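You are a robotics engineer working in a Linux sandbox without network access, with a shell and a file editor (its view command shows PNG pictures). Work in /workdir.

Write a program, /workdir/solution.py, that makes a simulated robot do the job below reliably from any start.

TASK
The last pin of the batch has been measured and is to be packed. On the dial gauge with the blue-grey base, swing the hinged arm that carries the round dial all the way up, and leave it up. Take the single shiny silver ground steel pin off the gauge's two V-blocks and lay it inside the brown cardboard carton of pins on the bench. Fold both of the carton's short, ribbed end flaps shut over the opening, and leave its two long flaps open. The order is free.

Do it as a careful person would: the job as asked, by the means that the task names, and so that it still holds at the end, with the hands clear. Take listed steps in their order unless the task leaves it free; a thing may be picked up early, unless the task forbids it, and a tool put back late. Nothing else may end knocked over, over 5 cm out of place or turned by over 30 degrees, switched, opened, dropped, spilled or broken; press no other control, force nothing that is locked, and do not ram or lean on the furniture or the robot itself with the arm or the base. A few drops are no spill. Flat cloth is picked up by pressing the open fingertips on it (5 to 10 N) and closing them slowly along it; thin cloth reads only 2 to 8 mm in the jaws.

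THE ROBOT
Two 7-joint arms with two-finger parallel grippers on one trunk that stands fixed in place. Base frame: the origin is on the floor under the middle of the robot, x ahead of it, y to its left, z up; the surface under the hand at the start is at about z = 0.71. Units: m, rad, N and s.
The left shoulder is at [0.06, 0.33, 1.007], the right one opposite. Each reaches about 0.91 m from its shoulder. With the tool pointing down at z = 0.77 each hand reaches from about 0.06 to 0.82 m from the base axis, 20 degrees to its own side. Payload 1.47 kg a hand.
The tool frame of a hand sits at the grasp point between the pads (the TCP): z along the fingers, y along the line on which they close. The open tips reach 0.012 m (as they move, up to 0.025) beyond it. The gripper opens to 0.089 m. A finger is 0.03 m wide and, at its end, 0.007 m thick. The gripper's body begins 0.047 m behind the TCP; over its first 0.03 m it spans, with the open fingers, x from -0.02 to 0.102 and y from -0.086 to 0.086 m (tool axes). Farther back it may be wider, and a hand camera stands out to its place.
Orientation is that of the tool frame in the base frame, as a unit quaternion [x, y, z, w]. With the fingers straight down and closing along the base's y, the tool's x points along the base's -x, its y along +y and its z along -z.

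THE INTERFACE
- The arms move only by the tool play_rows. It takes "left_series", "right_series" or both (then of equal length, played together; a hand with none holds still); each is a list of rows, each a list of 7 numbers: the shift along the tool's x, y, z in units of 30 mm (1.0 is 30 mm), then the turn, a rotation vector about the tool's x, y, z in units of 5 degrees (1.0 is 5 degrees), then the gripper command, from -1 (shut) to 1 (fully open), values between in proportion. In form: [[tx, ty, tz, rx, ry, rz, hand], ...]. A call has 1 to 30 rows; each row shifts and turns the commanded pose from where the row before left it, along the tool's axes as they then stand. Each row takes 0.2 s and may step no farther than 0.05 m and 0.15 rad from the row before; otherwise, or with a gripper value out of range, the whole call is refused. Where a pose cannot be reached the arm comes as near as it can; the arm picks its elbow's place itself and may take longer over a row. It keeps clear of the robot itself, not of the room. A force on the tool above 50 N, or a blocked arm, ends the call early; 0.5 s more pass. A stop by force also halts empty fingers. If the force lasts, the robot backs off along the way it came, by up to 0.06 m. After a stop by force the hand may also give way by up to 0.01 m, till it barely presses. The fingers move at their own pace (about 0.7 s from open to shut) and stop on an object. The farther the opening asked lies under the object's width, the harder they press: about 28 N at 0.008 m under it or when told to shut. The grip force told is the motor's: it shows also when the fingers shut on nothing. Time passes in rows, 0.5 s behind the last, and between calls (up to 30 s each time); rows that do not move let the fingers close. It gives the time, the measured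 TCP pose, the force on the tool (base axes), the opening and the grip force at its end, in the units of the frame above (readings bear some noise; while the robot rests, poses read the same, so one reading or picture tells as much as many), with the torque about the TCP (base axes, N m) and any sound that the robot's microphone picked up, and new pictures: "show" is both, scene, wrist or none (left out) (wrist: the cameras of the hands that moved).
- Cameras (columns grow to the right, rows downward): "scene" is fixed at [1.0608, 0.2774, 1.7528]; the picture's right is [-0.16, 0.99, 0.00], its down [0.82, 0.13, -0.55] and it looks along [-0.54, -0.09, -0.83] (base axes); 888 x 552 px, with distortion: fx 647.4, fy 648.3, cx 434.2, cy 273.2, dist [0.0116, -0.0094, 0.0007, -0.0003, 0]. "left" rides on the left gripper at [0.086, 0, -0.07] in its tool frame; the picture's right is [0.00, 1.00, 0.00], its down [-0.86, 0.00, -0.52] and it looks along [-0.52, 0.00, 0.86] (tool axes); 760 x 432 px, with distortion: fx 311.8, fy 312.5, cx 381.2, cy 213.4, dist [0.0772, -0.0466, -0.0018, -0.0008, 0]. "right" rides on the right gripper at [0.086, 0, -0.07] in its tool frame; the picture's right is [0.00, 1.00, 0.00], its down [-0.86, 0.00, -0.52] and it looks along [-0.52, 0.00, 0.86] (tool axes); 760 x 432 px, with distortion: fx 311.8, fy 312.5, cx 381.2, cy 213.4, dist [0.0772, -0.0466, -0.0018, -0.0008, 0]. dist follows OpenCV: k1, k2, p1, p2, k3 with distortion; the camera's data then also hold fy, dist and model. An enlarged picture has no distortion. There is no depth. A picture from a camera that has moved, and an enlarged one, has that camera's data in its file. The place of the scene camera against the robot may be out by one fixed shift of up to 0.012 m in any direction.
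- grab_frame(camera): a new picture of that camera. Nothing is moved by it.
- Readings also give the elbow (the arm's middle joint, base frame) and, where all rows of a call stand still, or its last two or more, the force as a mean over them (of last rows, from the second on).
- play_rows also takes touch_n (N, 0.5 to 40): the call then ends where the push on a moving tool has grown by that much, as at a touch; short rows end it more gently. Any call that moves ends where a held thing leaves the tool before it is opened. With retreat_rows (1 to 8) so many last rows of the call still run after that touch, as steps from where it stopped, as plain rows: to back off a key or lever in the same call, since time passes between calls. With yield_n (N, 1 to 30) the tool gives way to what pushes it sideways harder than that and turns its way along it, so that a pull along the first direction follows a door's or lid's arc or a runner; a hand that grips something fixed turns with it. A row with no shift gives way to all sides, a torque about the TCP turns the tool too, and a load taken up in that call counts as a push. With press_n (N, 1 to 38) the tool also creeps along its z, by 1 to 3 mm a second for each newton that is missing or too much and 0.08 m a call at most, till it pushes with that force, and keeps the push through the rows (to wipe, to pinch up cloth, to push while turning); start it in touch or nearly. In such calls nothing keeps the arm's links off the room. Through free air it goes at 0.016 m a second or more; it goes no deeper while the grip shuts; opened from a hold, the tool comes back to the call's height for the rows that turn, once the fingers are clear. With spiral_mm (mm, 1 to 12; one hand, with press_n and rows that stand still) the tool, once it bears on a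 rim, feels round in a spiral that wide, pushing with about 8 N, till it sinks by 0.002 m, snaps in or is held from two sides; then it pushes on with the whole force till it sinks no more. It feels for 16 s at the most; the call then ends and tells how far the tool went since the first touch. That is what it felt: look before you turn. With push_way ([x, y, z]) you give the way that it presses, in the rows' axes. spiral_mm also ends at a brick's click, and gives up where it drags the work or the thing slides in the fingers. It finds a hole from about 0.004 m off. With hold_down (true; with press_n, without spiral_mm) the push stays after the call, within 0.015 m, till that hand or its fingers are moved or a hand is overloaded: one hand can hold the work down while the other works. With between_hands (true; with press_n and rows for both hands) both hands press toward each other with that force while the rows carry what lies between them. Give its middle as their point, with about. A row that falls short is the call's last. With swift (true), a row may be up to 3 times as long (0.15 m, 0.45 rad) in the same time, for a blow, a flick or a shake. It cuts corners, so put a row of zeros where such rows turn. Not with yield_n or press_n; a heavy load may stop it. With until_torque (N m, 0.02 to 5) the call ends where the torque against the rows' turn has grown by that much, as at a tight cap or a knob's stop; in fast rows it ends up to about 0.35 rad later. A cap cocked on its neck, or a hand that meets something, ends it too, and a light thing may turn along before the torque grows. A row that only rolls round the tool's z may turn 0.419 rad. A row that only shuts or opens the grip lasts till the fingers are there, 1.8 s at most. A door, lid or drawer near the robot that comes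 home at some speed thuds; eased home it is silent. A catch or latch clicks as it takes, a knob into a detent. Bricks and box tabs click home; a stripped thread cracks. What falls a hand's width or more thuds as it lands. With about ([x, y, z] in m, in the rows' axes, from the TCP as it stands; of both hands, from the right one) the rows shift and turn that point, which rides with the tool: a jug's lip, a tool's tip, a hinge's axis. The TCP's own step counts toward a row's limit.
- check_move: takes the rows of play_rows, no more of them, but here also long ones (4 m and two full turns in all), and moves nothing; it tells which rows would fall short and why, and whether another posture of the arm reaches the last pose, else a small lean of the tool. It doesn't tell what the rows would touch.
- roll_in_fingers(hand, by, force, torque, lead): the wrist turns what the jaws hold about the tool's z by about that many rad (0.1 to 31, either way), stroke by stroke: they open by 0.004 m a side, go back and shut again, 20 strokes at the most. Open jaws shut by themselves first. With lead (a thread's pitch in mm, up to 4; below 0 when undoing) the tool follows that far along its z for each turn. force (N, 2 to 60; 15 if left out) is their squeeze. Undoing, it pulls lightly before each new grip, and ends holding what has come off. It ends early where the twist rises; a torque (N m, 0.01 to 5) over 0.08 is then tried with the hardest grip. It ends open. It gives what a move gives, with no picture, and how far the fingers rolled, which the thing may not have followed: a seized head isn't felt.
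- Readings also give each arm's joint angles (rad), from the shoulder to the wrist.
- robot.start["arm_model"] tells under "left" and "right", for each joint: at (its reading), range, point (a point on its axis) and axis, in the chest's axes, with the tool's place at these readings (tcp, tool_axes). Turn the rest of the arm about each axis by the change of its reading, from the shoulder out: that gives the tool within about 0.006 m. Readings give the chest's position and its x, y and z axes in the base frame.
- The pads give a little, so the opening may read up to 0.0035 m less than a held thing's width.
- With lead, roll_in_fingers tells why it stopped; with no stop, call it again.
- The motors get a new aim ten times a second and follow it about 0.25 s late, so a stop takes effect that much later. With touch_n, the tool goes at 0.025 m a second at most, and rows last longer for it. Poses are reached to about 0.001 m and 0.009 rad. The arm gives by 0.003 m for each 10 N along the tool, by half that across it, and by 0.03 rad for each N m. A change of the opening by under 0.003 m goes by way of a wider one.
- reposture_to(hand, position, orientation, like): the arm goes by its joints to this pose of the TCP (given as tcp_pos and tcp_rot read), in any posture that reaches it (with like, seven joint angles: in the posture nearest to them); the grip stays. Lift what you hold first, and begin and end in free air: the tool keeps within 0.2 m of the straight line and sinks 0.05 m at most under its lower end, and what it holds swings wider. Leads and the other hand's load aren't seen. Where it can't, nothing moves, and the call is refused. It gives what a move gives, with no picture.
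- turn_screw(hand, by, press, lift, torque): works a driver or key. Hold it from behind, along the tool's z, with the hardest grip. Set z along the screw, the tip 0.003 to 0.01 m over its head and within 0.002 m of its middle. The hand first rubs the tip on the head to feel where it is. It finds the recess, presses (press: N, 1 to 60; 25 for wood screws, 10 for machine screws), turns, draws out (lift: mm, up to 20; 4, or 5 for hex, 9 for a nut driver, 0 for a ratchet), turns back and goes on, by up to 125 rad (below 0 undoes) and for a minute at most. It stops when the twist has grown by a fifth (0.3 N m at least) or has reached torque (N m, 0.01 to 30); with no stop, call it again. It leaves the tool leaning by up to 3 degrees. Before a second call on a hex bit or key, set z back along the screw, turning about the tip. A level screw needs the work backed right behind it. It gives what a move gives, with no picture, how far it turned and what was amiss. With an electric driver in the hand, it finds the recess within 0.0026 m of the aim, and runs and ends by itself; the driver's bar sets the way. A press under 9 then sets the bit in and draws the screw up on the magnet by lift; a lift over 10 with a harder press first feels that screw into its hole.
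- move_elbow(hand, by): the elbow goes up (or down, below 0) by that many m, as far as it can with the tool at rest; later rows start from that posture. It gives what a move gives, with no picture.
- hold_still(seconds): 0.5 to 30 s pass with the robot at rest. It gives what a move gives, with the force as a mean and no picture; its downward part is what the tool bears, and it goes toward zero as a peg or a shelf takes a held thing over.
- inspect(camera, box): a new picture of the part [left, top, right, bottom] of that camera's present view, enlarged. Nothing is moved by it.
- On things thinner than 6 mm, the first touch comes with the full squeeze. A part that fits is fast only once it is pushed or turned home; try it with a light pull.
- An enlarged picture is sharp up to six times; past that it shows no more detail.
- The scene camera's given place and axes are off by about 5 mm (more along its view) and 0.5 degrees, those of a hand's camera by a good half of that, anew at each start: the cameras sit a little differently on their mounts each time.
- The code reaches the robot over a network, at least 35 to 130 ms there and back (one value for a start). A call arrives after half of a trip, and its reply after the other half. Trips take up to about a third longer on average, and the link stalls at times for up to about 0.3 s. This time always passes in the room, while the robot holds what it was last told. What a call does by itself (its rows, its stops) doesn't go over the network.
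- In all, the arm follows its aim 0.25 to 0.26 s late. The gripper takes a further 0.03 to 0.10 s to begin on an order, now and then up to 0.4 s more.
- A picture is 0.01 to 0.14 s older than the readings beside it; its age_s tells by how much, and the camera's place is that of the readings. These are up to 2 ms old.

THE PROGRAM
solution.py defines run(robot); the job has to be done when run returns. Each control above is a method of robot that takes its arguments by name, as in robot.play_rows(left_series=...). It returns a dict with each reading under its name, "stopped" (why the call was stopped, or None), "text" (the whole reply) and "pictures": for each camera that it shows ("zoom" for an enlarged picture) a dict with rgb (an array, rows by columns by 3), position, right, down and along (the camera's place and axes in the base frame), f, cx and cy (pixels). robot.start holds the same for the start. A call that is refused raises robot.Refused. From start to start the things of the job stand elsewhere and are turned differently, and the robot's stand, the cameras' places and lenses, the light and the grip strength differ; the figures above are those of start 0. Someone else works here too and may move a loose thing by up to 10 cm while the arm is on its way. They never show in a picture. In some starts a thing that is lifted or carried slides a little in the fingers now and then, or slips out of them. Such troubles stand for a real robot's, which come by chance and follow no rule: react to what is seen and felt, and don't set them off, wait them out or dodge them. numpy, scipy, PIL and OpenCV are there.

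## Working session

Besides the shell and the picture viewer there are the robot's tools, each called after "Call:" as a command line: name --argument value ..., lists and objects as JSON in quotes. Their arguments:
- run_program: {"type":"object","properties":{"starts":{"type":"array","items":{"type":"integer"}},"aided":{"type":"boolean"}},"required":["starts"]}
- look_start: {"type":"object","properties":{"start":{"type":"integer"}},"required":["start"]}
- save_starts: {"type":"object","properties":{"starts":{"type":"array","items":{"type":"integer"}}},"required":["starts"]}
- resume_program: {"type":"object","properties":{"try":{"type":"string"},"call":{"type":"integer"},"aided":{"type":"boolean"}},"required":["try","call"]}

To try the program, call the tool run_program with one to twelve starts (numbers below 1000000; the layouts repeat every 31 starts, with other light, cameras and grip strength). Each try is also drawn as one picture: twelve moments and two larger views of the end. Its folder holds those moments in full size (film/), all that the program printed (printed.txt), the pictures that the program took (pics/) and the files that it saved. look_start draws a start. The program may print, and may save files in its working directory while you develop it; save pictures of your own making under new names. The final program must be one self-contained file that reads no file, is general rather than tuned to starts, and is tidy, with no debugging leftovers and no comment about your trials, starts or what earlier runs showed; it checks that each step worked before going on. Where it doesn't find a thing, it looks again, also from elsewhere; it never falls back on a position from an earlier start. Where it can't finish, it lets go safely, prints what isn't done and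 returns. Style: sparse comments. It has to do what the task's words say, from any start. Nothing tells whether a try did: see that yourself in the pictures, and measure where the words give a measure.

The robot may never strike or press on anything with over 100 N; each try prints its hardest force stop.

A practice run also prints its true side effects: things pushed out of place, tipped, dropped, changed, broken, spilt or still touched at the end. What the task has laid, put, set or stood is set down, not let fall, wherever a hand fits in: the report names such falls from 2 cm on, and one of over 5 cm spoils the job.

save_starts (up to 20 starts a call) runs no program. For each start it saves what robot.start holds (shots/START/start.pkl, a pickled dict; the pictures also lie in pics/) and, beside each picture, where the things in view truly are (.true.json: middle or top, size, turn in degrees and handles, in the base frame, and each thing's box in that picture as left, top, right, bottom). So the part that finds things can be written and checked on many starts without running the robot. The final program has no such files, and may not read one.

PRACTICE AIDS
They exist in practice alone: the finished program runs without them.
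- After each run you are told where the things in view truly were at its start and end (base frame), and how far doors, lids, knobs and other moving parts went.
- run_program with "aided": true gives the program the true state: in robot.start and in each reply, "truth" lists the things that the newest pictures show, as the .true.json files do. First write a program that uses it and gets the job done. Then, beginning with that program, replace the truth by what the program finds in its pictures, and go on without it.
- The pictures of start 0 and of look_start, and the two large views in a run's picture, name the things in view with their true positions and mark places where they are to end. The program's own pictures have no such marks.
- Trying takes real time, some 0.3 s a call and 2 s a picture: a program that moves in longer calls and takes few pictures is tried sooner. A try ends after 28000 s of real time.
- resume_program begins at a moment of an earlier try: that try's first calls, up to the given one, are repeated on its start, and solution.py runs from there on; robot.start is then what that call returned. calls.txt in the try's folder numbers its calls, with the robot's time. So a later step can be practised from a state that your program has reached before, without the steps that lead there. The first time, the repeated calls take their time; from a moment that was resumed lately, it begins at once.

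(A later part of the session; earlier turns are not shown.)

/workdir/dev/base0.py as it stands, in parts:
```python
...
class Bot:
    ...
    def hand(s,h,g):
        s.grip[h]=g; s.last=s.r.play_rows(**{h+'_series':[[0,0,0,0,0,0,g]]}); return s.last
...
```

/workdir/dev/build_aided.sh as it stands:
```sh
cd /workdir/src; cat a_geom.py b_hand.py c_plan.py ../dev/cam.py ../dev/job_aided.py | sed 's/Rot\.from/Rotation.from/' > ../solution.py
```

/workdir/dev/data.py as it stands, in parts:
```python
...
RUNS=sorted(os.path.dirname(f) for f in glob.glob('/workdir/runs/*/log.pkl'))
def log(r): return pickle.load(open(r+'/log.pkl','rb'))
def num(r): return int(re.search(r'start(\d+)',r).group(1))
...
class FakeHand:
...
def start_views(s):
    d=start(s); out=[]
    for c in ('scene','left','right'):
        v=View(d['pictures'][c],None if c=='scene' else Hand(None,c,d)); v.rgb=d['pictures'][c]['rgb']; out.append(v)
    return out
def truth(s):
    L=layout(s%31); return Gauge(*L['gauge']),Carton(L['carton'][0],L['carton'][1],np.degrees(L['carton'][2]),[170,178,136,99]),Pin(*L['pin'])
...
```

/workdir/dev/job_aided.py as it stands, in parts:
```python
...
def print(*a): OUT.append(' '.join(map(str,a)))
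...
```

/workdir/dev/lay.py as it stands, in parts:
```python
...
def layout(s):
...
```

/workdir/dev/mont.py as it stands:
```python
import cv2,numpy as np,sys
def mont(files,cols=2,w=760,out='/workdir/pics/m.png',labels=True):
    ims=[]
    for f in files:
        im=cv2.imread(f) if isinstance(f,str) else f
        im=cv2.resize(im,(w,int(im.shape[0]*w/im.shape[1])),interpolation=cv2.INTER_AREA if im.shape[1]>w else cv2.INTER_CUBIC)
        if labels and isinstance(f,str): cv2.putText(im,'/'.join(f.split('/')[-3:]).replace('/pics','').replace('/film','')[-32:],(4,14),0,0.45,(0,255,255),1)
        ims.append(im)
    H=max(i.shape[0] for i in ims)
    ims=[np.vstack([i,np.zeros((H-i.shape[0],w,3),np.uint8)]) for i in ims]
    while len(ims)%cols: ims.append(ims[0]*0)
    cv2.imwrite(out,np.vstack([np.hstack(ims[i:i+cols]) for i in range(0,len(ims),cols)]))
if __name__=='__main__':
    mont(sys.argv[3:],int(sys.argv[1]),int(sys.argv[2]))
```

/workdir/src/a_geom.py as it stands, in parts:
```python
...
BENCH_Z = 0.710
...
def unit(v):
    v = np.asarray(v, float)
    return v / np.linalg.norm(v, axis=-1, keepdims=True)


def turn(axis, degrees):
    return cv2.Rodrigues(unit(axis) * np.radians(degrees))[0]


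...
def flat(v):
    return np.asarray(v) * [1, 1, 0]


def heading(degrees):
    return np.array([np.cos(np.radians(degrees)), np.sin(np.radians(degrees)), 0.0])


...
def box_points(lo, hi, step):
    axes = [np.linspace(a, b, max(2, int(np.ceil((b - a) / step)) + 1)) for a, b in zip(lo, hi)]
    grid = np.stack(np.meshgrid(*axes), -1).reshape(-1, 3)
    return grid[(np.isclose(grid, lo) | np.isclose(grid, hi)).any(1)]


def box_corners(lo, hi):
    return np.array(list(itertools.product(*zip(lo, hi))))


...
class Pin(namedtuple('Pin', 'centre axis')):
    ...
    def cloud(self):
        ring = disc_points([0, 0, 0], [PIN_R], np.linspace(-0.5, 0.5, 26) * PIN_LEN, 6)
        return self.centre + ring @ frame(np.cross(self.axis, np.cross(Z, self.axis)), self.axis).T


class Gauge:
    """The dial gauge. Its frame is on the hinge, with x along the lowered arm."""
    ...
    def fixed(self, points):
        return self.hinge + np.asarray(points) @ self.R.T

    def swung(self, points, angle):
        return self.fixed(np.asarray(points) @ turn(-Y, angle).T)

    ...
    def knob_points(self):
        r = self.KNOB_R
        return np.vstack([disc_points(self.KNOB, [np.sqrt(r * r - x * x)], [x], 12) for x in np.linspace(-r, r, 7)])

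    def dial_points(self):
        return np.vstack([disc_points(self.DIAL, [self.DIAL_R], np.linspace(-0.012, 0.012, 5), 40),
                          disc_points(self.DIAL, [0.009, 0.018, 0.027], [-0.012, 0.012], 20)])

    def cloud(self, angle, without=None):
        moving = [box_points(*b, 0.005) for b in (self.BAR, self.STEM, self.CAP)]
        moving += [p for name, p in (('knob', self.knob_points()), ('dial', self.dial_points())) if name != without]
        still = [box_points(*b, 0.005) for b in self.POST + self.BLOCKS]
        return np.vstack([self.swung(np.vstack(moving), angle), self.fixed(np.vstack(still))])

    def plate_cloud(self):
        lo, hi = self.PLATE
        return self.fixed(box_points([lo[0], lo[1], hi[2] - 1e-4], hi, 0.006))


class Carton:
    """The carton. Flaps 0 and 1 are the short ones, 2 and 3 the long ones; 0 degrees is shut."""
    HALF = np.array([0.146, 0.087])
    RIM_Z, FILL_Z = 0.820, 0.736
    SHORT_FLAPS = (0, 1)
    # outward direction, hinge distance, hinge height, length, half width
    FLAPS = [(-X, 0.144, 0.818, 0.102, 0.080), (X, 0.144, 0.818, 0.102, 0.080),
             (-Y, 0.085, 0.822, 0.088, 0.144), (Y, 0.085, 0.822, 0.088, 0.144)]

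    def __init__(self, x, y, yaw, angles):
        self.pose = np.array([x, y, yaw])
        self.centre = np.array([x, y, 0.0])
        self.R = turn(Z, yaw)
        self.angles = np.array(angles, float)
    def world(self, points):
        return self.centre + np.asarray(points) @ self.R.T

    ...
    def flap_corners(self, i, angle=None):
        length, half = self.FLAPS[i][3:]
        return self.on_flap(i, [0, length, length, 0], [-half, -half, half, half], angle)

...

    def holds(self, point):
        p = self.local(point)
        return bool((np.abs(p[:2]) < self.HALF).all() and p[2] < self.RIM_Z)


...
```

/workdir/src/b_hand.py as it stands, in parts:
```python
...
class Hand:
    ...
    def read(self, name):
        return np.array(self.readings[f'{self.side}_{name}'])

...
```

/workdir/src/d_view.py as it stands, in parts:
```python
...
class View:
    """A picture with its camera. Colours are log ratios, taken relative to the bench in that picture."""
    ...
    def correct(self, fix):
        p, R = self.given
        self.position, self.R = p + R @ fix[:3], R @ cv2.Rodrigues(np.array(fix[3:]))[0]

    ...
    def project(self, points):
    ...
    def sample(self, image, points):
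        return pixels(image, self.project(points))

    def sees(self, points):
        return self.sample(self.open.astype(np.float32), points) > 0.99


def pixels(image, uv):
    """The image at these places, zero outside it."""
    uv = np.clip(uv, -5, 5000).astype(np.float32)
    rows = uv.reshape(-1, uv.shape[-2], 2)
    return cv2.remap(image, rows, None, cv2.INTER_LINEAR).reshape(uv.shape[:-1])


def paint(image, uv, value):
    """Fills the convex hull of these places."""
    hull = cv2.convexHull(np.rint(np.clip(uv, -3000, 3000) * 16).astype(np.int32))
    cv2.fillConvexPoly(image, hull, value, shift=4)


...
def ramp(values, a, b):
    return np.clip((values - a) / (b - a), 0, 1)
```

View /workdir/pics/m.png

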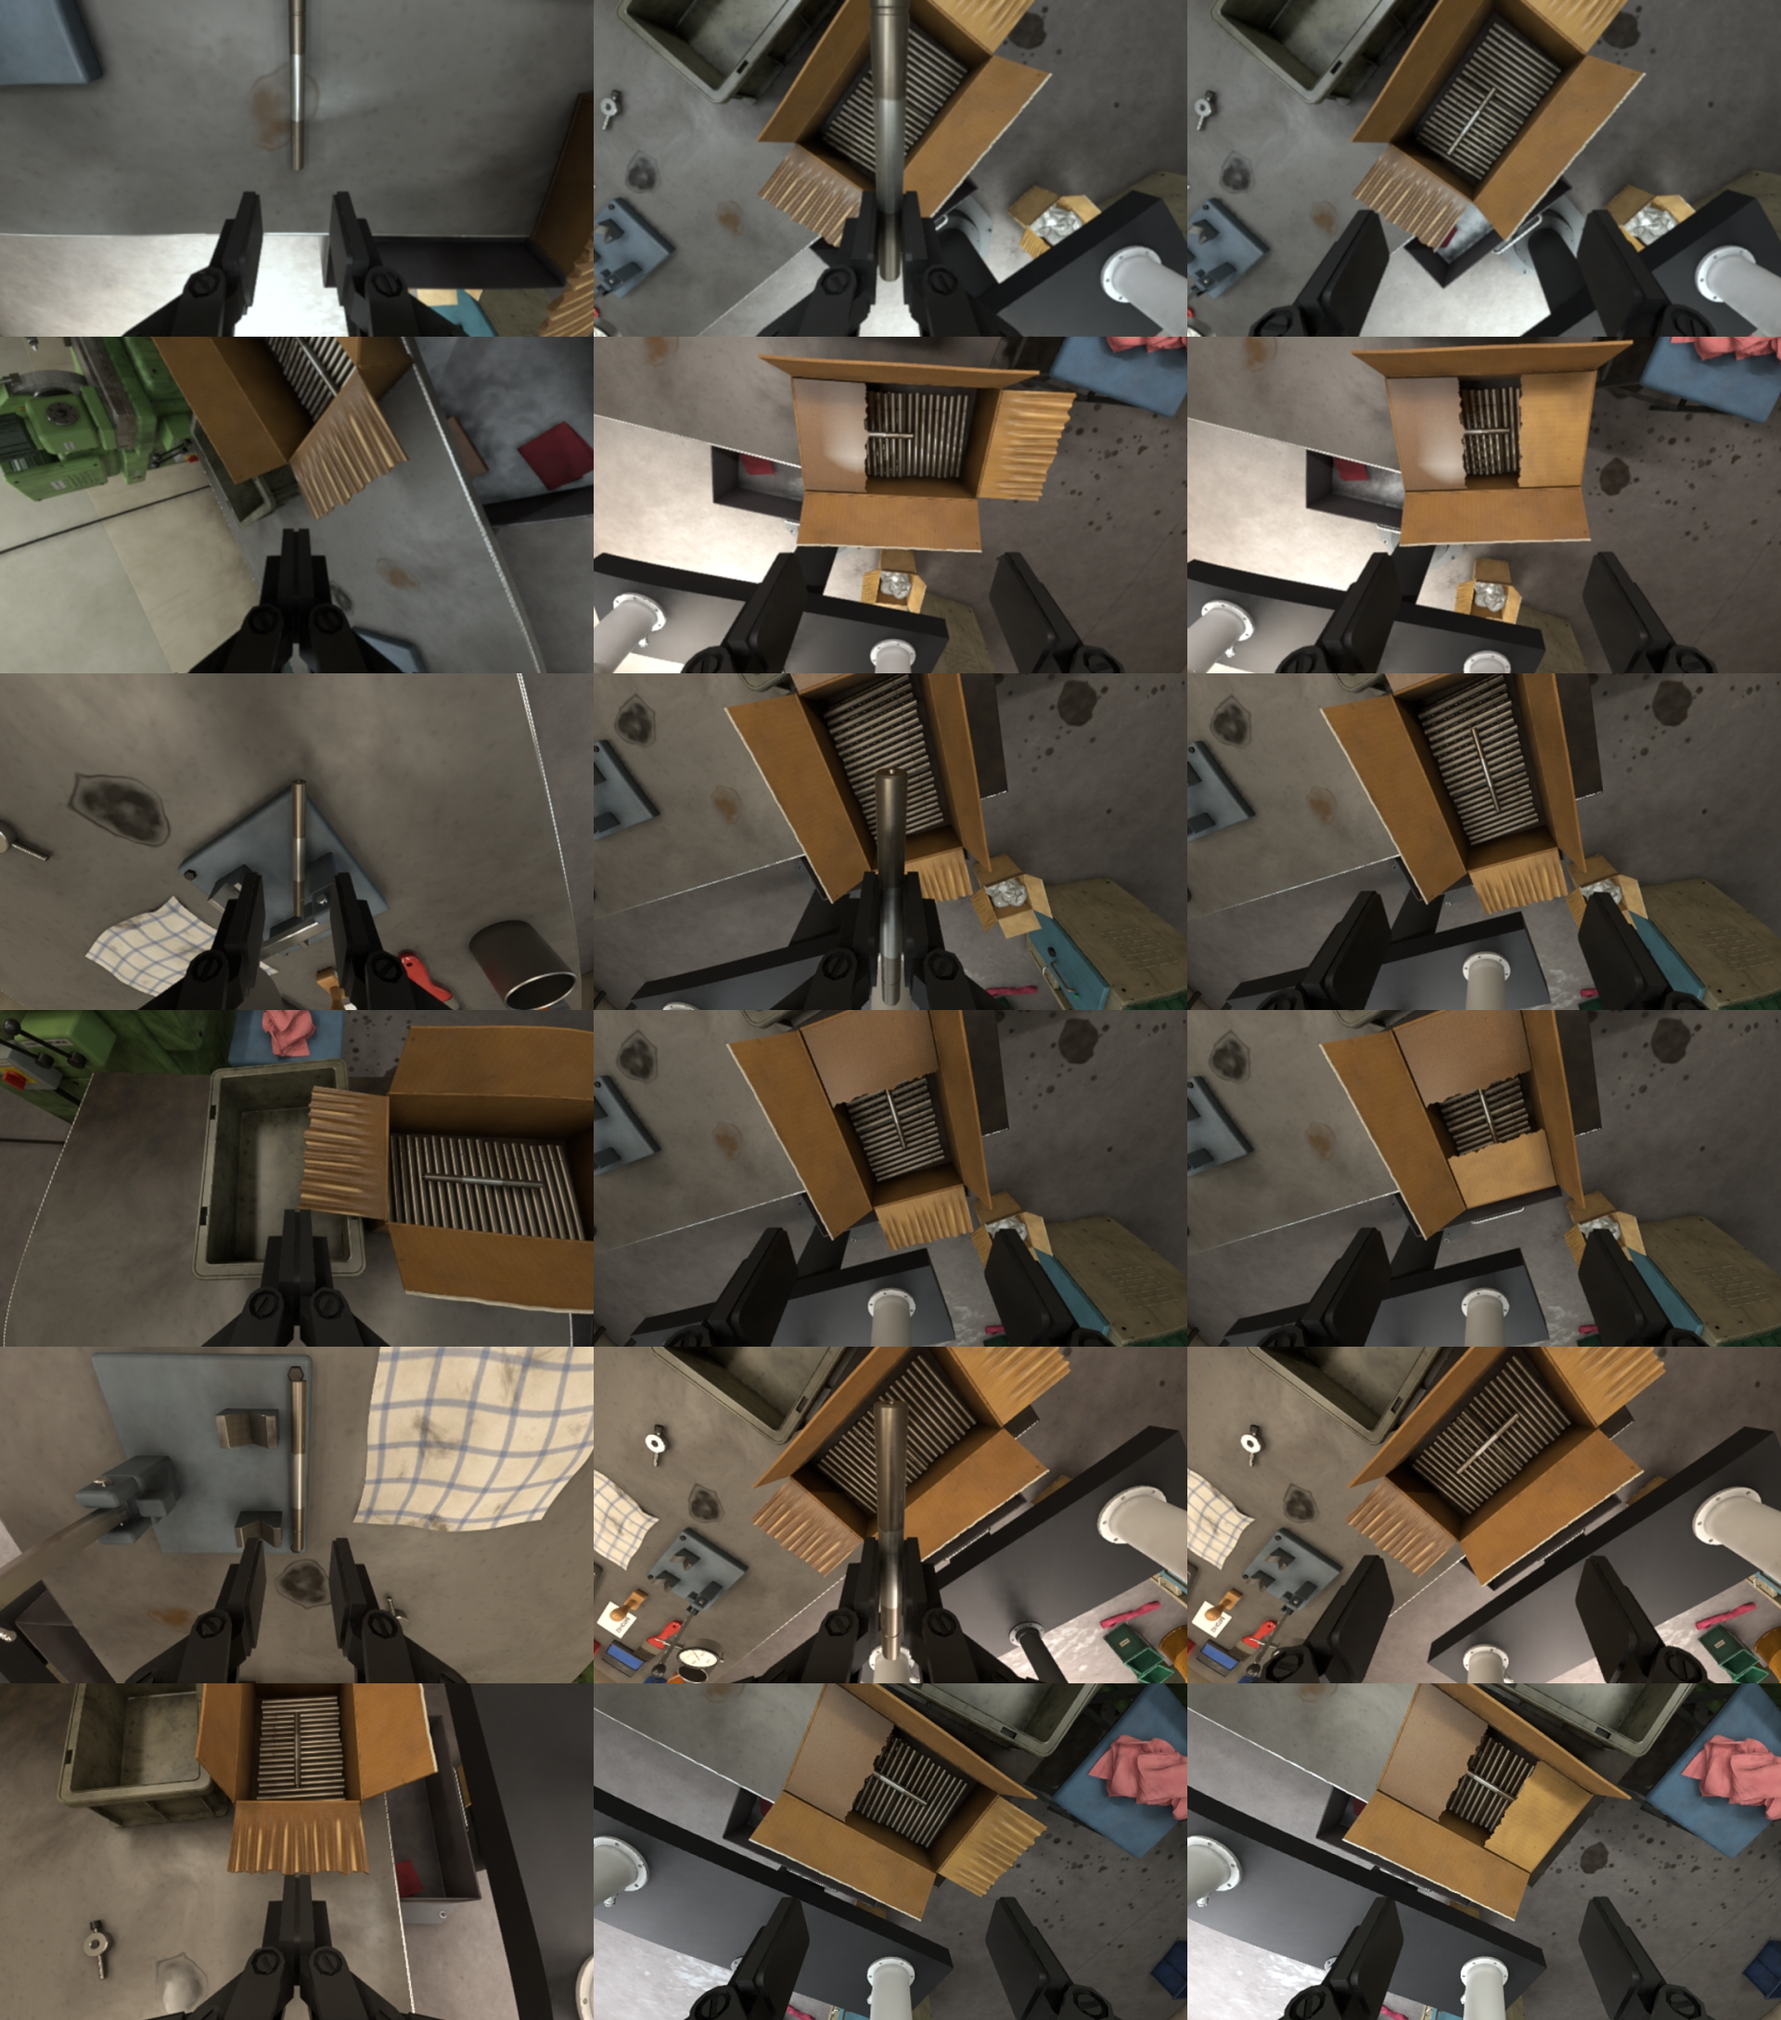

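```bash
cd /workdir/src; python3 - <<'E'
s=open('a_geom.py').read()
a=s.index('    def cloud(self, angle, without=None):'); b=s.index('    def plate_cloud')
new='''    def cloud(self, angle, without=None):
        moving = [box_points(*b, 0.005) for b in (self.BAR, self.STEM, self.CAP)]
        moving += [p for name, p in (('knob', self.knob_points()), ('dial', self.dial_points())) if name != without]
        still = [box_points(*b, 0.005) for b in self.POST + self.BLOCKS]
        return np.vstack([self.swung(np.vstack(moving), angle), self.fixed(np.vstack(still))])

    def plate_solid(self):
        (lo, hi), bevel = np.array(self.PLATE), 0.002
        return self.fixed(np.vstack([box_corners(lo, hi - bevel * Z), box_corners(lo + bevel, hi - flat([bevel] * 3))]))

    def block_solids(self):
        return [self.fixed(box_corners(*b)) for b in self.BLOCKS]

    def post_solids(self):
        return [self.fixed(box_corners(*b)) for b in self.POST]

    def arm_solids(self, angle):
        parts = [box_corners(*b) for b in (self.BAR, self.STEM, self.CAP)] + [self.knob_points(), self.dial_points()]
        return [self.swung(p, angle) for p in parts]

    def fittings(self, angle):
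        return self.block_solids() + self.post_solids() + self.arm_solids(angle)

'''
s=s[:a]+new+s[b:]
s=s.replace('''    def holds(self, point):''','''    def solids(self):
        body = self.world(box_corners([*-self.HALF, BENCH_Z], [*self.HALF, self.RIM_Z]))
        return [body] + [self.flap_corners(i) for i in range(4)]

    def holds(self, point):''')
open('a_geom.py','w').write(s)
E
cat > e_find.py <<'E'


# ---------------------------------------------------------------- fitting models to pictures

Edges = namedtuple('Edges', 'weights normals found tried')
CAMERA_SPREAD = np.repeat([0.003, 0.005], 3)


def covered(view, solids, grow=0):
    image = np.zeros(view.size[::-1], np.float32)
    for solid in solids:
        paint(image, view.project(solid), 1)
    return cv2.dilate(image, np.ones((2 * grow + 1,) * 2))


def outline(view, solids, spacing):
    """Places along the outlines of convex solids as weights of their corners, and each one's outward normal."""
    corners, first, weights, ahead = np.vstack(solids), 0, [], []
    unit_weights = np.eye(len(corners))
    for solid in solids:
        hull = first + cv2.convexHull(view.project(solid).astype(np.float32), returnPoints=False).ravel()
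        first += len(solid)
        for a, b in zip(hull, np.roll(hull, -1)):
            count = int(np.linalg.norm(corners[b] - corners[a]) / spacing)
            for t in (np.arange(count) + 1) / (count + 1):
                weights.append((1 - t) * unit_weights[a] + t * unit_weights[b])
                ahead.append(0.01 * (corners[b] - corners[a]))
    weights = np.array(weights)
    tangents = view.project(weights @ corners + ahead) - view.project(weights @ corners) + 1e-9
    return weights, unit(tangents[:, ::-1] * [1, -1])


def match_edges(view, signal, solids, hiding, reach, spacing):
    """Looks across the outline of the solids for the place where the signal steps down."""
    weights, normals = outline(view, solids, spacing)
    uv = view.project(weights @ np.vstack(solids))
    steps = np.arange(-reach - 3, reach + 3.1, 0.5)
    lines = uv[:, None] + steps[:, None] * normals[:, None]
    free = pixels(view.open * (1 - covered(view, hiding, 1)), lines) > 0.99
    usable = free[:, np.abs(steps) < 4].all(1) & (pixels(covered(view, solids), uv + 4 * normals) < 0.01)
    profile = pixels(signal, lines)
    kernel = np.float32([[1, 1, 1, 1, 1, 0, -1, -1, -1, -1, -1]]) / 5
    drop = cv2.filter2D(profile, -1, kernel) * cv2.erode(free.astype(np.uint8), np.ones((1, 11)))
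    best = 6 + np.argmax((drop * (1 - 0.3 * np.abs(steps) / reach))[:, 6:-6], axis=1)
    rows = np.arange(len(best))
    window = best[:, None] + np.arange(-4, 5)
    fall = np.maximum(-np.gradient(profile, axis=1)[rows[:, None], window], 0) ** 2 + 1e-12
    found = uv + normals * ((fall * steps[window]).sum(1) / fall.sum(1))[:, None]
    good = usable & (drop[rows, best] > 0.35)
    return Edges(weights[good], normals[good], found[good], usable.sum())


def fit_edges(views, signal_of, model, values, spread, reaches, spacing, calibrate=None):
    """Adjusts the values until the model's outline lies on the edges in the views.

    The model gives its solids and those that hide them. With calibrate, that hand's camera mount is fitted too.
    Returns the values, the share of the outline that was confirmed, and at how many places.
    """
    count = len(values)
    prior = np.r_[values, np.zeros(6 * bool(calibrate))]
    spread = np.r_[spread, CAMERA_SPREAD][:len(prior)]
    x = np.r_[np.zeros(count), calibrate.camera_fix / CAMERA_SPREAD] if calibrate else np.zeros(count)

    def misses(x):
        now = prior + x * spread
        corners = np.vstack(model(now[:count])[0])
        for view in views:
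            if calibrate and view.hand is calibrate:
                view.correct(now[count:])
        return np.concatenate([((view.project(e.weights @ corners) - e.found) * e.normals).sum(1)
                               for view, e in zip(views, edges)])

    def costs(x):
        miss = misses(x)
        return np.r_[np.sign(miss) * np.sqrt(np.log1p((miss / tolerance) ** 2)), x]

    for reach in reaches:
        now, tolerance = prior + x * spread, max(reach / 4, 0.8)
        edges = [match_edges(view, signal_of(view), *model(now[:count]), reach, spacing) for view in views]
        x = least_squares(costs, x, diff_step=None, x_scale='jac', max_nfev=12).x
    confirmed = (np.abs(misses(x)) < 0.6 * reaches[-1]).sum()
    return prior + x * spread, confirmed / max(sum(e.tried for e in edges), 1), confirmed


def level_grid(lo, hi, z, step):
    x, y = np.meshgrid(np.arange(lo[0], hi[0], step), np.arange(lo[1], hi[1], step))
    return np.stack([x, y, np.full_like(x, z)], -1)


def search(grid, layers, yaws, count, apart):
    """The best (score, x, y, yaw) for a pattern on a level grid.

    Each layer is a map over the grid and the rectangles (weight, x0, x1, y0, y1) that are summed on it.
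    """
    step = grid[0, 1, 0] - grid[0, 0, 0]
    size = int(1.2 * max(np.abs(np.array(boxes)[:, 1:]).max() for _, boxes in layers) / step) + 2
    offsets = level_grid([-size * step] * 2, [(size + 0.5) * step] * 2, 0, step)
    scores = np.zeros((len(yaws), *grid.shape[:2]), np.float32)
    for score, yaw in zip(scores, yaws):
        u, v, _ = np.moveaxis(offsets @ turn(Z, yaw), -1, 0)
        for image, boxes in layers:
            kernel = sum(w * ramp(np.minimum(u - x0, x1 - u), -step / 2, step / 2)
                         * ramp(np.minimum(v - y0, y1 - v), -step / 2, step / 2) for w, x0, x1, y0, y1 in boxes)
            score += cv2.filter2D(np.float32(image), -1, np.float32(kernel * step ** 2), borderType=cv2.BORDER_CONSTANT)
    top, found = scores.max(0), []
    for _ in range(count):
        i, j = np.unravel_index(np.argmax(top), top.shape)
        found.append((top[i, j], *grid[i, j, :2], yaws[np.argmax(scores[:, i, j])]))
        top[np.linalg.norm(grid - grid[i, j], axis=-1) < apart] = -np.inf
    return found


def evidence(views, signal_of, grid):
    """The signal summed over the views, and how many of them see each place."""
    seen = [view.sees(grid) for view in views]
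    return sum(view.sample(signal_of(view), grid) * s for view, s in zip(views, seen)), sum(seen)


def around(half_x, half_y, weight):
    return weight, -half_x, half_x, -half_y, half_y


# ---------------------------------------------------------------- finding the things

WORK_AREA = [0.20, -0.95], [1.00, 0.95]


def plate_places(views, lo, hi, step, yaws):
    """Likely (score, x, y, yaw) of the middle of the gauge's plate."""
    low, high = np.array(Gauge.PLATE)
    (a, b, _), grid = (high - low) / 2, level_grid(lo, hi, Gauge.HINGE_Z + high[2] - 0.004, step)
    paint_sum, seen = evidence(views, lambda view: view.paintwork, grid)
    weight = 1 / (4 * a * b)
    return search(grid, [(paint_sum, [around(a, b, 2 * weight), around(a + 0.03, b + 0.03, -weight)]),
                         (seen, [around(a, b, -0.2 * weight)])], yaws, 3, 0.12)


def gauge_likeness(views, gauge, angle):
    """How well the painted and the bare parts of this gauge match the views, from -1 to 1."""
    total = area = 0
    for view in views:
        plate, bare = covered(view, [gauge.plate_solid()]), covered(view, gauge.block_solids() + gauge.arm_solids(angle))
        total += (plate * view.open * (1 - 2 * bare) * (2 * view.paintwork - 1)).sum()
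        area += (plate * view.open).sum()
    return total / max(area, 1)


def arm_is_up(views, gauge):
    return gauge_likeness(views, gauge, gauge.UP) > gauge_likeness(views, gauge, 0)


def fit_gauge(views, gauge, angle, hand, reaches=(8, 4, 2.5), pin=None):
    """The gauge fitted to the outline of its plate, or None; the hand's camera is calibrated on the way."""
    def model(pose):
        trial = Gauge(*pose)
        return [trial.plate_solid()], trial.fittings(angle) + ([pin.cloud()] if pin else [])
    values, share, count = fit_edges(views, lambda view: view.paintwork, model, gauge.pose, [0.02, 0.02, 5],
                                     reaches, 0.004, hand)
    if share < 0.6 or count < 120:
        return None
    hand.camera_fix = values[3:]
    return Gauge(*values[:3])


def find_gauge(views, near, hand):
    """The gauge in close views of a place, or None."""
    _, x, y, yaw = plate_places(views, near[:2] - 0.22, near[:2] + 0.22, 0.003, np.arange(0, 90, 3.0))[0]
    middle = np.mean(Gauge.PLATE, axis=0)
    options = [(Gauge(*([x, y] - (turn(Z, a) @ middle)[:2]), a), angle)
               for a in yaw + np.arange(-180, 180, 90) for angle in (0, Gauge.UP)]
    return fit_gauge(views, *max(options, key=lambda o: gauge_likeness(views, *o)), hand)


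def fit_carton(views, carton, reaches, slack=6):
    """The carton fitted to its outline, and how well that went."""
    def model(values):
        return Carton(*values[:3], values[3:]).solids(), []
    values, share, count = fit_edges(views, lambda view: view.card, model, np.r_[carton.pose, carton.angles],
                                     [0.03, 0.03, 10] + [slack] * 4, reaches, 0.008)
    return Carton(*values[:3], values[3:]), share * min(1, count / 50)


def find_carton(views, angles):
    """The carton, with its flaps at about these angles, anywhere on the bench; or None."""
    grid = level_grid(*WORK_AREA, 0.83, 0.01)
    card_sum, seen = evidence(views, lambda view: view.card, grid)
    back, front = (0.144 + 0.1 * np.clip(-np.cos(np.radians(a)), 0, 1) for a in angles[:2])
    inside = [(12, -back, front, -0.08, 0.08), around(0.146, 0.115, 12), around(0.146, 0.08, -12)]
    outside = [(-8, -back - 0.06, front + 0.06, -0.17, 0.17), around(0.146, 0.17, 8)] \
        + [(w * 2 / 3, *box) for w, *box in inside] + [around(0.146, 0.115, -8)]
    places = search(grid, [(card_sum - 0.4 * seen, inside), (card_sum - 0.2 * seen, outside)], np.arange(0, 360, 6.0), 2, 0.1)
    fits = [fit_carton(views, Carton(x, y, yaw + flip, angles), (24, 12, 6, 4), 2)
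            for _, x, y, yaw in places for flip in (0, 180)]
    return max(fits, key=lambda f: f[1])
E
cd ../dev; cat > tcoarse.py <<'E'
from data import *
import time
for s in map(int,sys.argv[1:]) if sys.argv[1:] else range(31):
    g,c,p=truth(s); V=start_views(s); t=time.time()
    P=plate_places(V,*WORK_AREA,0.008,np.arange(0,90,15.)); t1=time.time()
    C,q=find_carton(V,[170,178,136,99]); d=C.pose-c.pose
    print(s,'plate %.2f %.2f'%(P[0][0],P[1][0]),(1000*(np.array(P[0][1:3])-g.fixed([.055,0,0])[:2])).round(),'| carton q%.2f'%q,(d[:2]*1000).round(1),round((d[2]+180)%360-180,1),C.angles.round(),'%.1f %.1fs'%(t1-t,time.time()-t1))
E
python3 tcoarse.py
```

```text
0 plate 1.16 0.00 [-8. -2.] | carton q0.56 [15.2 -4.5] -0.4 [170. 176. 150.  99.] 0.0 0.7s
1 plate 1.25 0.00 [-16. -10.] | carton q0.67 [-4.8  0. ] 0.5 [173. 178. 141.  92.] 0.0 0.7s
2 plate 1.33 0.00 [-8. -8.] | carton q0.43 [-6.1 -1.9] -0.7 [168. 171. 129. 103.] 0.0 0.7s
3 plate 1.05 0.00 [-8.  2.] | carton q0.50 [13.6  5.2] -0.1 [171. 174. 144. 102.] 0.0 0.7s
4 plate 0.90 -0.00 [-4. -2.] | carton q0.56 [-7.6 -3.8] 180.0 [177. 175. 138. 102.] 0.0 0.7s
5 plate 1.37 0.03 [ -6. -12.] | carton q0.67 [-0.6 -1.8] 0.0 [170. 179. 133. 100.] 0.0 0.7s
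6 plate 1.22 0.00 [-6. -2.] | carton q0.55 [0.8 0.5] 0.1 [173. 176. 123. 101.] 0.0 0.7s
7 plate 0.75 0.00 [-2.  0.] | carton q0.56 [-0.5  0.6] 0.2 [172. 178. 135.  98.] 0.0 0.7s
8 plate 1.33 0.02 [-14. -10.] | carton q0.52 [-0.8  0.7] -0.3 [173. 178. 132. 100.] 0.0 0.7s
9 plate 1.28 0.08 [-10.   4.] | carton q0.60 [-2.3 -2.6] -0.7 [166. 175. 137. 103.] 0.0 0.7s
10 plate 0.86 0.15 [-8. -4.] | carton q0.62 [-0.6 -5.4] 0.1 [168. 174. 138. 100.] 0.0 0.7s
11 plate 1.54 0.10 [-16.   0.] | carton q0.62 [-0.6  3. ] 0.2 [171. 175. 127. 104.] 0.0 0.7s
12 plate 1.26 0.00 [-16.  -4.] | carton q0.54 [-6.2 -5.7] 179.7 [173. 178. 131. 111.] 0.0 0.7s
13 plate 0.92 0.05 [-16. -24.] | carton q0.41 [ -3. -28.] -0.2 [170. 169. 130. 103.] 0.0 0.7s
14 plate 1.34 0.00 [-14.  -2.] | carton q0.75 [-3.8 -1.8] -0.2 [172. 177. 135. 100.] 0.0 0.7s
15 plate 1.11 0.00 [-16. -10.] | carton q0.60 [-25.1  -5.6] 179.3 [175. 168. 133. 115.] 0.0 0.7s
16 plate 1.03 0.10 [-10.   0.] | carton q0.73 [-4.4 -0.5] -0.4 [172. 181. 132. 101.] 0.0 0.7s
17 plate 1.22 0.00 [-8. -2.] | carton q0.64 [-0.6  8.6] 0.1 [170. 175. 137.  94.] 0.0 0.7s
18 plate 1.34 0.07 [-14.  -2.] | carton q0.56 [-2.2  0.2] -0.2 [176. 177. 131.  99.] 0.0 0.7s
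19 plate 1.33 0.60 [-14. -10.] | carton q0.57 [  3.5 -15.8] -0.2 [170. 185. 136. 101.] 0.0 0.7s
20 plate 1.14 0.05 [ -6. -16.] | carton q0.51 [3.2 0.5] 0.3 [174. 176. 135. 102.] 0.0 0.7s
21 plate 1.40 0.00 [-14.  -4.] | carton q0.67 [-0.4  5.8] -0.1 [172. 177. 137. 101.] 0.0 0.7s
22 plate 0.80 0.00 [-14. -16.] | carton q0.44 [0.3 3.2] -0.3 [170. 174. 137. 102.] 0.0 0.7s
23 plate 1.20 -0.00 [-8. -6.] | carton q0.38 [12.4 -2.3] -179.0 [167. 173. 138. 106.] 0.0 0.7s
24 plate 1.11 0.00 [-2. -2.] | carton q0.56 [-1.1  3.4] 179.5 [175. 171. 131. 107.] 0.0 0.7s
25 plate 0.91 0.00 [ -8. -10.] | carton q0.55 [1.5 5.5] -0.2 [166. 175. 142. 103.] 0.0 0.7s
26 plate 1.38 0.10 [-14. -10.] | carton q0.58 [-4.3 -2.1] -0.5 [170. 172. 131. 101.] 0.0 0.7s
27 plate 1.35 0.11 [-16.  -4.] | carton q0.61 [-2.1 -1. ] 0.2 [173. 180. 123. 107.] 0.0 0.7s
28 plate 1.04 0.00 [-16. -10.] | carton q0.56 [10.1  1.8] 0.4 [177. 180. 140.  92.] 0.0 0.7s
29 plate 1.14 0.00 [-16.  -8.] | carton q0.70 [-5.5 -3.6] -0.3 [169. 179. 133. 105.] 0.0 0.7s
30 plate 1.09 0.04 [-16.  -2.] | carton q0.65 [-1.   2.7] -0.2 [167. 179. 134.  93.] 0.0 0.7s
```

```bash
cd /workdir/dev; cat >> data.py <<'E'
def overlay(v,signal,solids,hiding,reach,spacing,k=2,base=None):
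    im=cv2.resize((255*(v.rgb[...,::-1]/255.)**.8).astype(np.uint8) if base is None else base,None,fx=k,fy=k,interpolation=cv2.INTER_CUBIC)
    w,n=outline(v,solids,spacing/2); f=lambda p:tuple(np.rint((p+.5)*k-.5).astype(int).tolist())
    for p in v.project(w@np.vstack(solids)): cv2.circle(im,f(p),1,(255,255,0),-1)
    e=match_edges(v,signal,solids,hiding,reach,spacing)
    for p in e.found: cv2.circle(im,f(p),2,(255,0,255),-1)
    return im
def state(e,s,last):
    for x in e['truth']: last[x['name']+('_top' if 'top' in x else '')]=x
    T=last; g=Gauge(*T['comparator arm']['pivot'][:2],0)
    o=np.array(T['pin carton outer short flap']['pivot']); i=np.array(T['pin carton inner short flap']['pivot'])
    c=Carton(*((o+i)/2)[:2],np.degrees(np.arctan2(*(i-o)[1::-1])),[T['pin carton %s flap'%k]['now'] for k in('outer short','inner short','taped','plain')])
    p=T['ground steel pin']; return g,T['comparator arm']['now'],c,Pin(np.array(p['centre']),heading(p['yaw']))
def entries(r):
    last=dict(layout(num(r)%31)['T']); out=[]
    for e in log(r):
        e['gauge'],e['arm'],e['carton'],e['pin']=state(e,0,last); out.append(e)
    return out
E
python3 - <<'E'
from data import *
ims=[]
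for r,tag in ((RUNS[5],'carton'),(RUNS[9],'carton'),(RUNS[3],'packed'),(RUNS[2],'prefold')):
    e=[e for e in entries(r) if e['tag']==tag][0]; v=view(e)
    ims.append(overlay(v,v.card,e['carton'].solids(),[],6,0.008)[:660,260:1260])
mont(ims,2,1000)
E
```

```text
(no output)
```

View /workdir/pics/m.png

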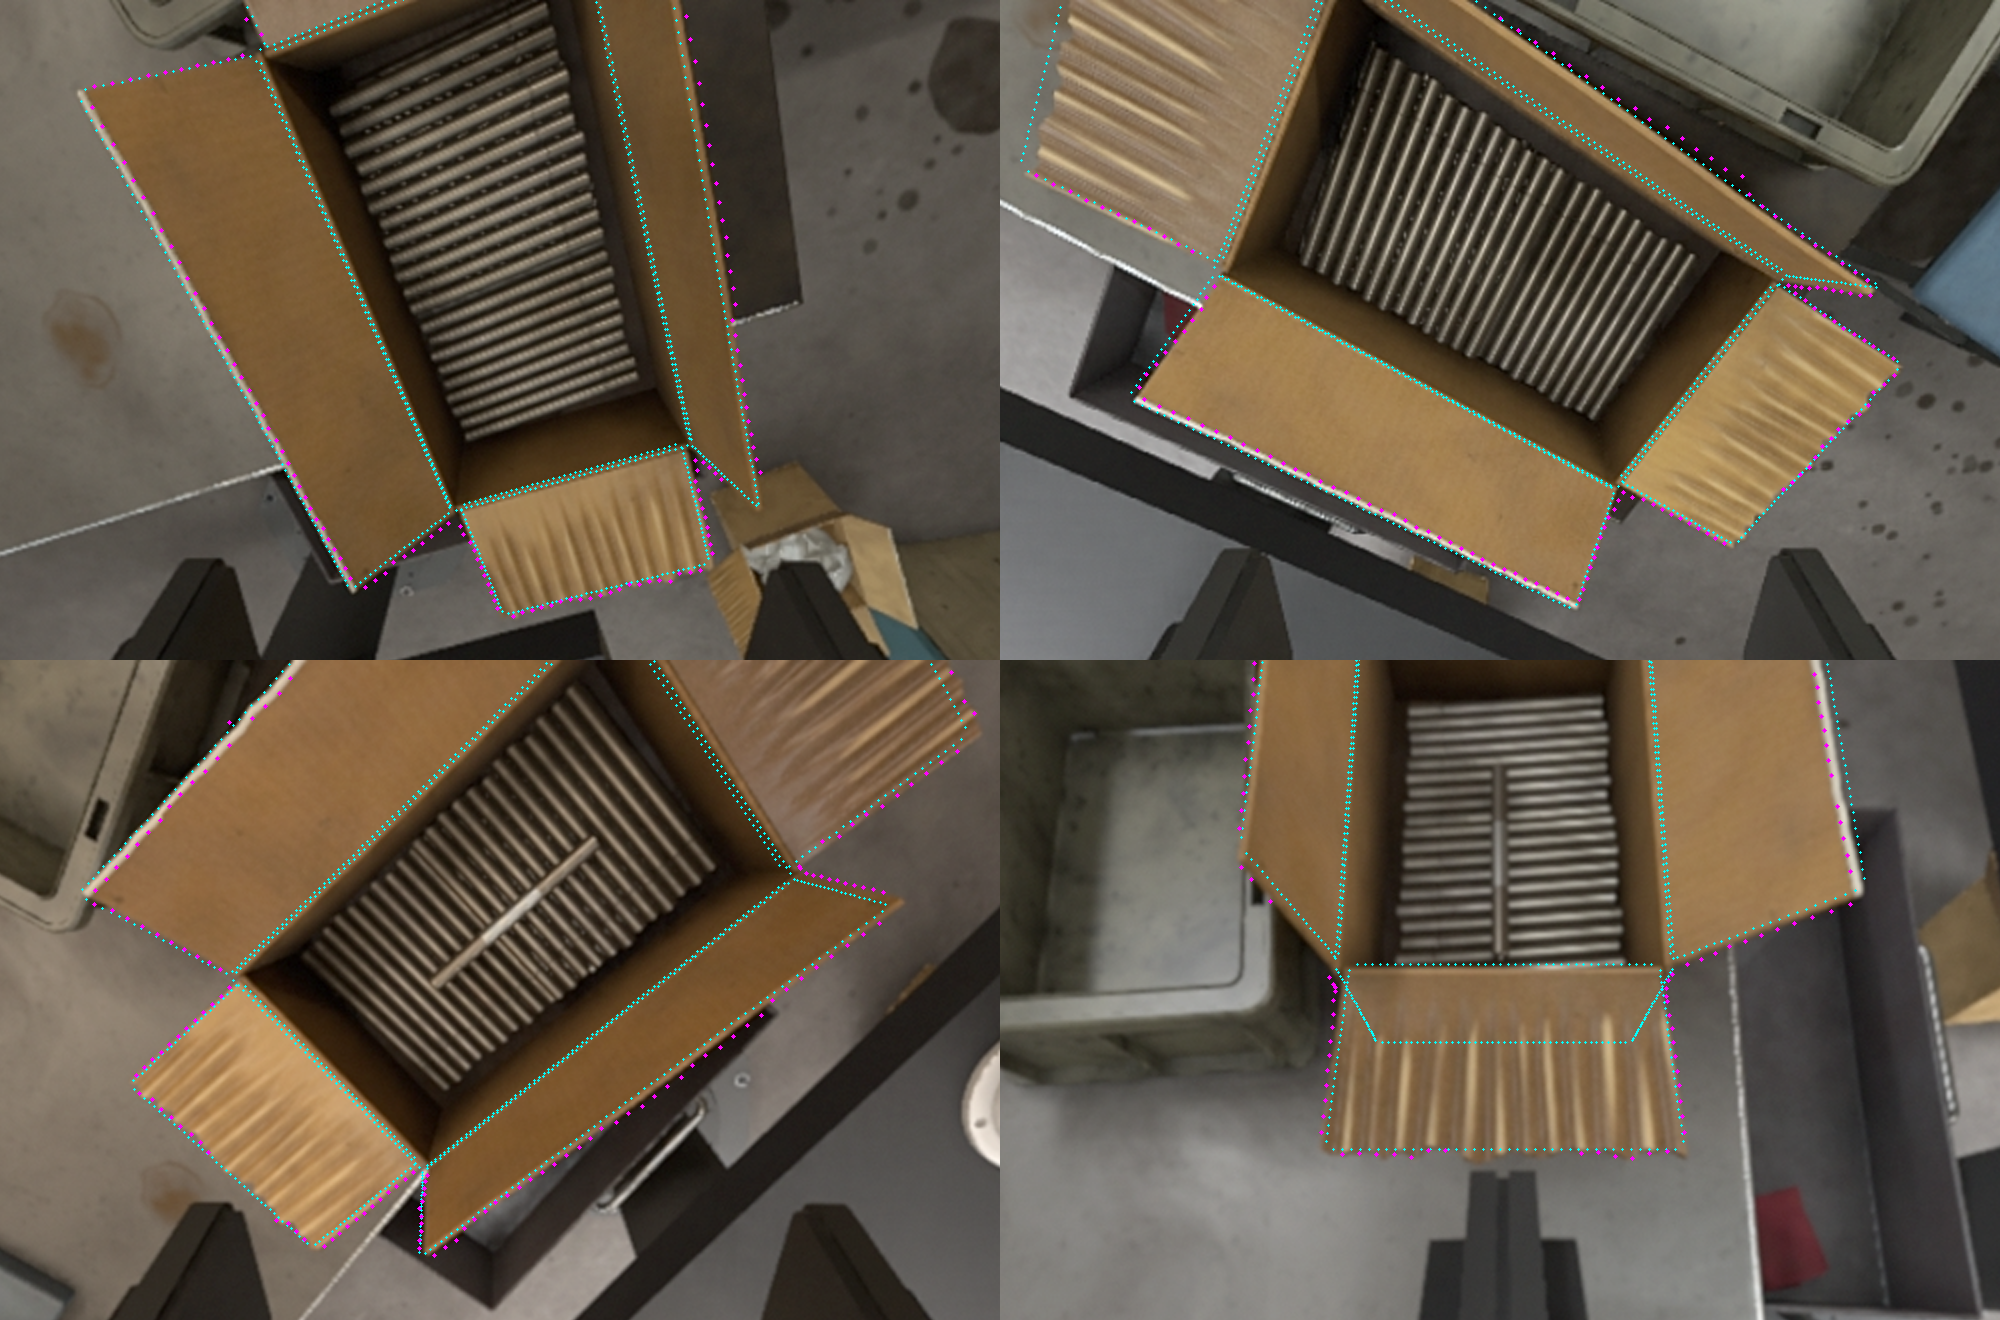

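```bash
cd /workdir/dev; cat > tgauge.py <<'E'
from data import *
import time
def groups(r,key='pic'):
    es=entries(r); out=[]
    for tag in ('down','up','empty'):
        G=[e for e in es if e['tag']==tag]
        if G:
            h=FakeHand(G[0]['pose'],G[0]['width']); V=[]
            for e in G:
                h._p=e['pose']; v=View(e[key],h); v.rgb=e[key]['rgb']; V.append(v)
            out.append((tag,G[-1],h,V))
    return out
if __name__=='__main__':
  for key in ('pic','zoom'):
    D=[]
    for r in RUNS:
        o=r[-8:]
        for tag,e,h,V in groups(r,key):
            t=time.time(); g=find_gauge(V,e['gauge'].fixed([.055,0,0])+[.02,-.02,0],h)
            if g is None: o+=f' | {tag} NONE'; continue
            d=(g.pose-e['gauge'].pose)*[1000,1000,1]; D.append(d)
            o+=f' | {tag} {d.round(1)} {(h.camera_fix*1000).round(1)} up={int(arm_is_up(V,g))}'
        if key=='pic': print(o,'%.1f'%(time.time()-t))
    print(key,np.mean(D,0),np.std(D,0))
E
python3 tgauge.py
```

```text
7_start1 | down NONE | up [-17.5   0.4  -0.1] [-1.9 -3.3  8.  -0.3  0.6  1.4] up=1 0.5
_start21 | down [-2.7 -0.7  0.1] [ 2.8 -2.2 10.4 -4.7 -0.7 -4.3] up=0 | up [-2.5 -0.6 -0.1] [ 1.2 -3.2 10.  -8.   3.3 -1.5] up=1 0.5
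8_start2 | down [-1.5  0.1  0.1] [ 0.7 -5.3  8.7 -1.3  0.7  0.1] up=0 | up [-1.3  0.2  0.1] [ 0.5 -5.3  9.  -0.6  1.4  0.7] up=1 | empty [-1.5  0.1  0.1] [ 0.7 -6.2  8.9 -2.9  0.4  0. ] up=0 0.5
_start30 | down [-3.3 -0.3 -0. ] [-2.6 -2.7 11.9 -3.4 -1.9 -0.5] up=0 | up [-3.4 -0.3  0. ] [-1.7 -2.9 11.9 -3.7 -3.7 -2.1] up=1 0.5
8_start4 | down [-2.1 -1.2  0.1] [ 0.6 -2.8 11.1 -3.1  2.5  0.1] up=0 | up [-2.1 -1.2  0.1] [ 0.5 -3.  10.8 -3.8  3.3 -0.3] up=1 0.4
8_start9 | down [-2.8  0.6  0.1] [-1.7  0.3 12.6 -6.2 -0.8  1. ] up=0 | up [-2.9  0.6  0. ] [-1.8  0.2 12.8 -6.8 -0.9  0.7] up=1 | empty [-3.   0.7  0.1] [-1.2  0.3 12.7 -6.6 -2.4 -0.2] up=0 0.4
_start10 | down [-3.8  0.1  0.4] [ 1.9 -3.   6.4 -3.1  1.6  0.3] up=0 | up [-3.8  0.1  0.4] [ 2.7 -3.7  6.3 -5.2 -0.3 -0.7] up=1 0.5
_start20 | down [-2.3  1.1 -0.1] [-1.9 -4.8  5.6 -2.  -1.2 -0.1] up=0 | up [-2.7  1.  -0.1] [-1.9 -3.2  5.6  1.5 -1.  -0.2] up=1 0.5
_start24 | down [-3.5 -0.5 -0. ] [ 1.5 -3.1  3.8 -0.9  0.8 -0.1] up=0 | up [-3.4 -0.6  0. ] [ 1.9 -3.5  3.9 -1.6 -0.4 -0.6] up=1 0.4
_start36 | down NONE | up [-17.5   0.1  -0.3] [-0.6 -0.4  5.9 -0.3 -0.  -0.1] up=1 0.6
_start39 | down [ 3.8 -6.9  0. ] [  2.7   4.5 -18.5  -2.    1.3   0.1] up=0 | up [ 3.5 -6.8  0.1] [  1.4   4.1 -17.5  -2.7   3.6   1.8] up=1 0.6
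_start44 | down [-2.8 -0.7  0.2] [-0.3 -4.3  7.1 -3.1  0.7  0.6] up=0 | up [-2.9 -0.7  0.2] [-0.3 -4.1  7.5 -2.7  0.6  0.2] up=1 0.5
pic [-3.4231 -0.6474  0.0585] [4.643  1.9661 0.1456]
zoom [-3.9544 -0.1407  0.1069] [4.276  0.6471 0.1532]
```

```bash
cd /workdir/dev; cat > t.py <<'E'
from tgauge import *
def solid(g,d):
    x0,x1,y,b,top,bot=d
    return g.fixed(np.vstack([box_corners([x0,-y,bot],[x1,y,top-b]),box_corners([x0+b,-y+b,bot+0.001],[x1-b,y-b,top])]))
for key in ('pic','zoom'):
  data=[]
  for r in RUNS:
    V=[];  
    for tag,e,h,W in groups(r,key):
        V+=[(v,e) for v in W]
    data.append(V)
  d0=np.array([-.022,.132,.09,.002,-.06,-.082]); n=len(data)
  x=np.zeros(3+6*n)
  def dims(x): return d0+np.r_[x[:3]*0.001,0,0,0]
  for reach in (8,4,3,3):
    reach*= 1 if key=='pic' else 1.7
    E=[[match_edges(v,v.paintwork,[solid(e['gauge'],dims(x))],e['gauge'].fittings(e['arm'])+[e['pin'].cloud()],reach,0.004) for v,e in V] for V in data]
    def res(x):
        out=[]
        for k,V in enumerate(data):
            for (v,e),ed in zip(V,E[k]):
                v.correct(x[3+6*k:9+6*k]*CAMERA_SPREAD)
                out.append(((v.project(ed.weights@solid(e['gauge'],dims(x)))-ed.found)*ed.normals).sum(1))
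        return np.r_[np.concatenate(out)*2,x[3:]*2]
    x=least_squares(res,x,loss='soft_l1',max_nfev=8).x; r_=res(x)[:-6*n]/2
  print(key,dims(x),np.std(r_),np.median(np.abs(r_))); F=x[3:].reshape(-1,6)*CAMERA_SPREAD*1000; print(F.mean(0),F.std(0))
  if key=='pic': print(F.round(1))
E
python3 t.py
```

```text
pic [-0.0313  0.1347  0.0963  0.002  -0.06   -0.082 ] 0.6759018092353657 0.3616529177042319
[  0.2935   8.6049 -24.9498   0.8872  -0.4669   0.8075] [1.9875 2.7443 2.9088 4.8823 2.2564 3.3836]
[[ -0.5   7.4 -25.    2.4  -1.2  -1.7]
 [  4.    7.1 -23.9  -7.9  -4.5  -2.7]
 [  1.5   3.2 -25.   -5.9  -0.5  -0.3]
 [ -3.   10.9 -20.7   5.9  -2.1   1.4]
 [  0.5  11.  -21.5   5.4  -0.3   4.9]
 [ -0.7  13.2 -19.8   0.4  -2.8  -1.5]
 [  1.1  11.2 -26.7   8.    2.3   8.7]
 [ -3.1   7.4 -28.    2.4   3.6  -2.2]
 [  0.7   8.6 -30.    3.9   2.1   0.9]
 [  0.9  10.7 -27.    2.4  -2.2  -2.8]
 [  2.7   5.6 -25.6  -6.2   0.8   0.6]
 [ -0.5   6.8 -26.1  -0.2  -0.8   4.3]]
zoom [-0.0391  0.1421  0.1051  0.002  -0.06   -0.082 ] 1.1482731231205834 0.5066079626578346
[  0.1581  18.3159 -58.7118   0.2118  -1.1314   1.0764] [2.272  2.9641 3.2514 5.1    2.7188 3.0325]
```

```bash
cd /workdir/dev; python3 - <<'E'
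s=open('t.py').read()
s=s.replace("x=np.zeros(3+6*n)","x=np.zeros(5+6*n)").replace("np.r_[x[:3]*0.001,0,0,0]","np.r_[x[:4]*0.001,0,x[4]*0.001]").replace("x[3+6*k:9+6*k]","x[5+6*k:11+6*k]").replace("x[3:]*2]","x[5:]*2,np.repeat(x[5:].reshape(-1,6).mean(0),200)*3]").replace("[:-6*n]","[:-6*n-1200]").replace("F=x[3:]","F=x[5:]")
s+='''  if key=='pic':
    ims=[]
    for k in (3,5):
        for v,e in data[k][3:6]:
            u=v.project(e['gauge'].fixed([.055,0,-.06])).astype(int)
            im=overlay(v,v.paintwork,[solid(e['gauge'],dims(x))],e['gauge'].fittings(e['arm'])+[e['pin'].cloud()],3,0.008,k=3)
            ims.append(np.pad(im,((300,300),(0,0),(0,0)))[3*u[1]-30:3*u[1]+630,3*u[0]-330:3*u[0]+330])
    mont(ims,3,660)
'''
s=s.replace("for key in ('pic','zoom')","for key in ('pic',)")
open('t.py','w').write(s)
E
python3 t.py
```

```text
pic [-0.0254  0.1293  0.0898  0.0027 -0.06   -0.0892] 0.7138499298298995 0.37540905638800437
[ 0.138   0.3188  0.0162 -0.1695  0.0141  0.3346] [1.6218 2.8765 2.7878 5.9646 2.1009 3.5332]
[[ -0.2  -1.2   0.2   0.3  -1.6  -3. ]
 [  2.8  -0.7   1.4  -8.   -1.8  -2.6]
 [  1.8  -5.4  -0.3  -8.8  -1.7  -0.7]
 [ -3.    3.1   4.    6.5  -1.8   1.4]
 [  0.    2.    3.3   2.5   0.7   4.3]
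 [ -0.4   4.6   5.   -0.7  -3.1  -2.2]
 [  0.5   4.   -1.6  10.3   4.    8.7]
 [ -2.2  -1.1  -3.2   0.9   2.4  -3.6]
 [  0.4   1.2  -4.5   5.5   2.7   0.7]
 [ -0.1   1.6  -2.   -0.6  -0.3  -2.6]
 [  2.5  -3.5  -1.2 -10.    1.2  -0. ]
 [ -0.5  -0.8  -1.1   0.2  -0.6   3.7]]
```

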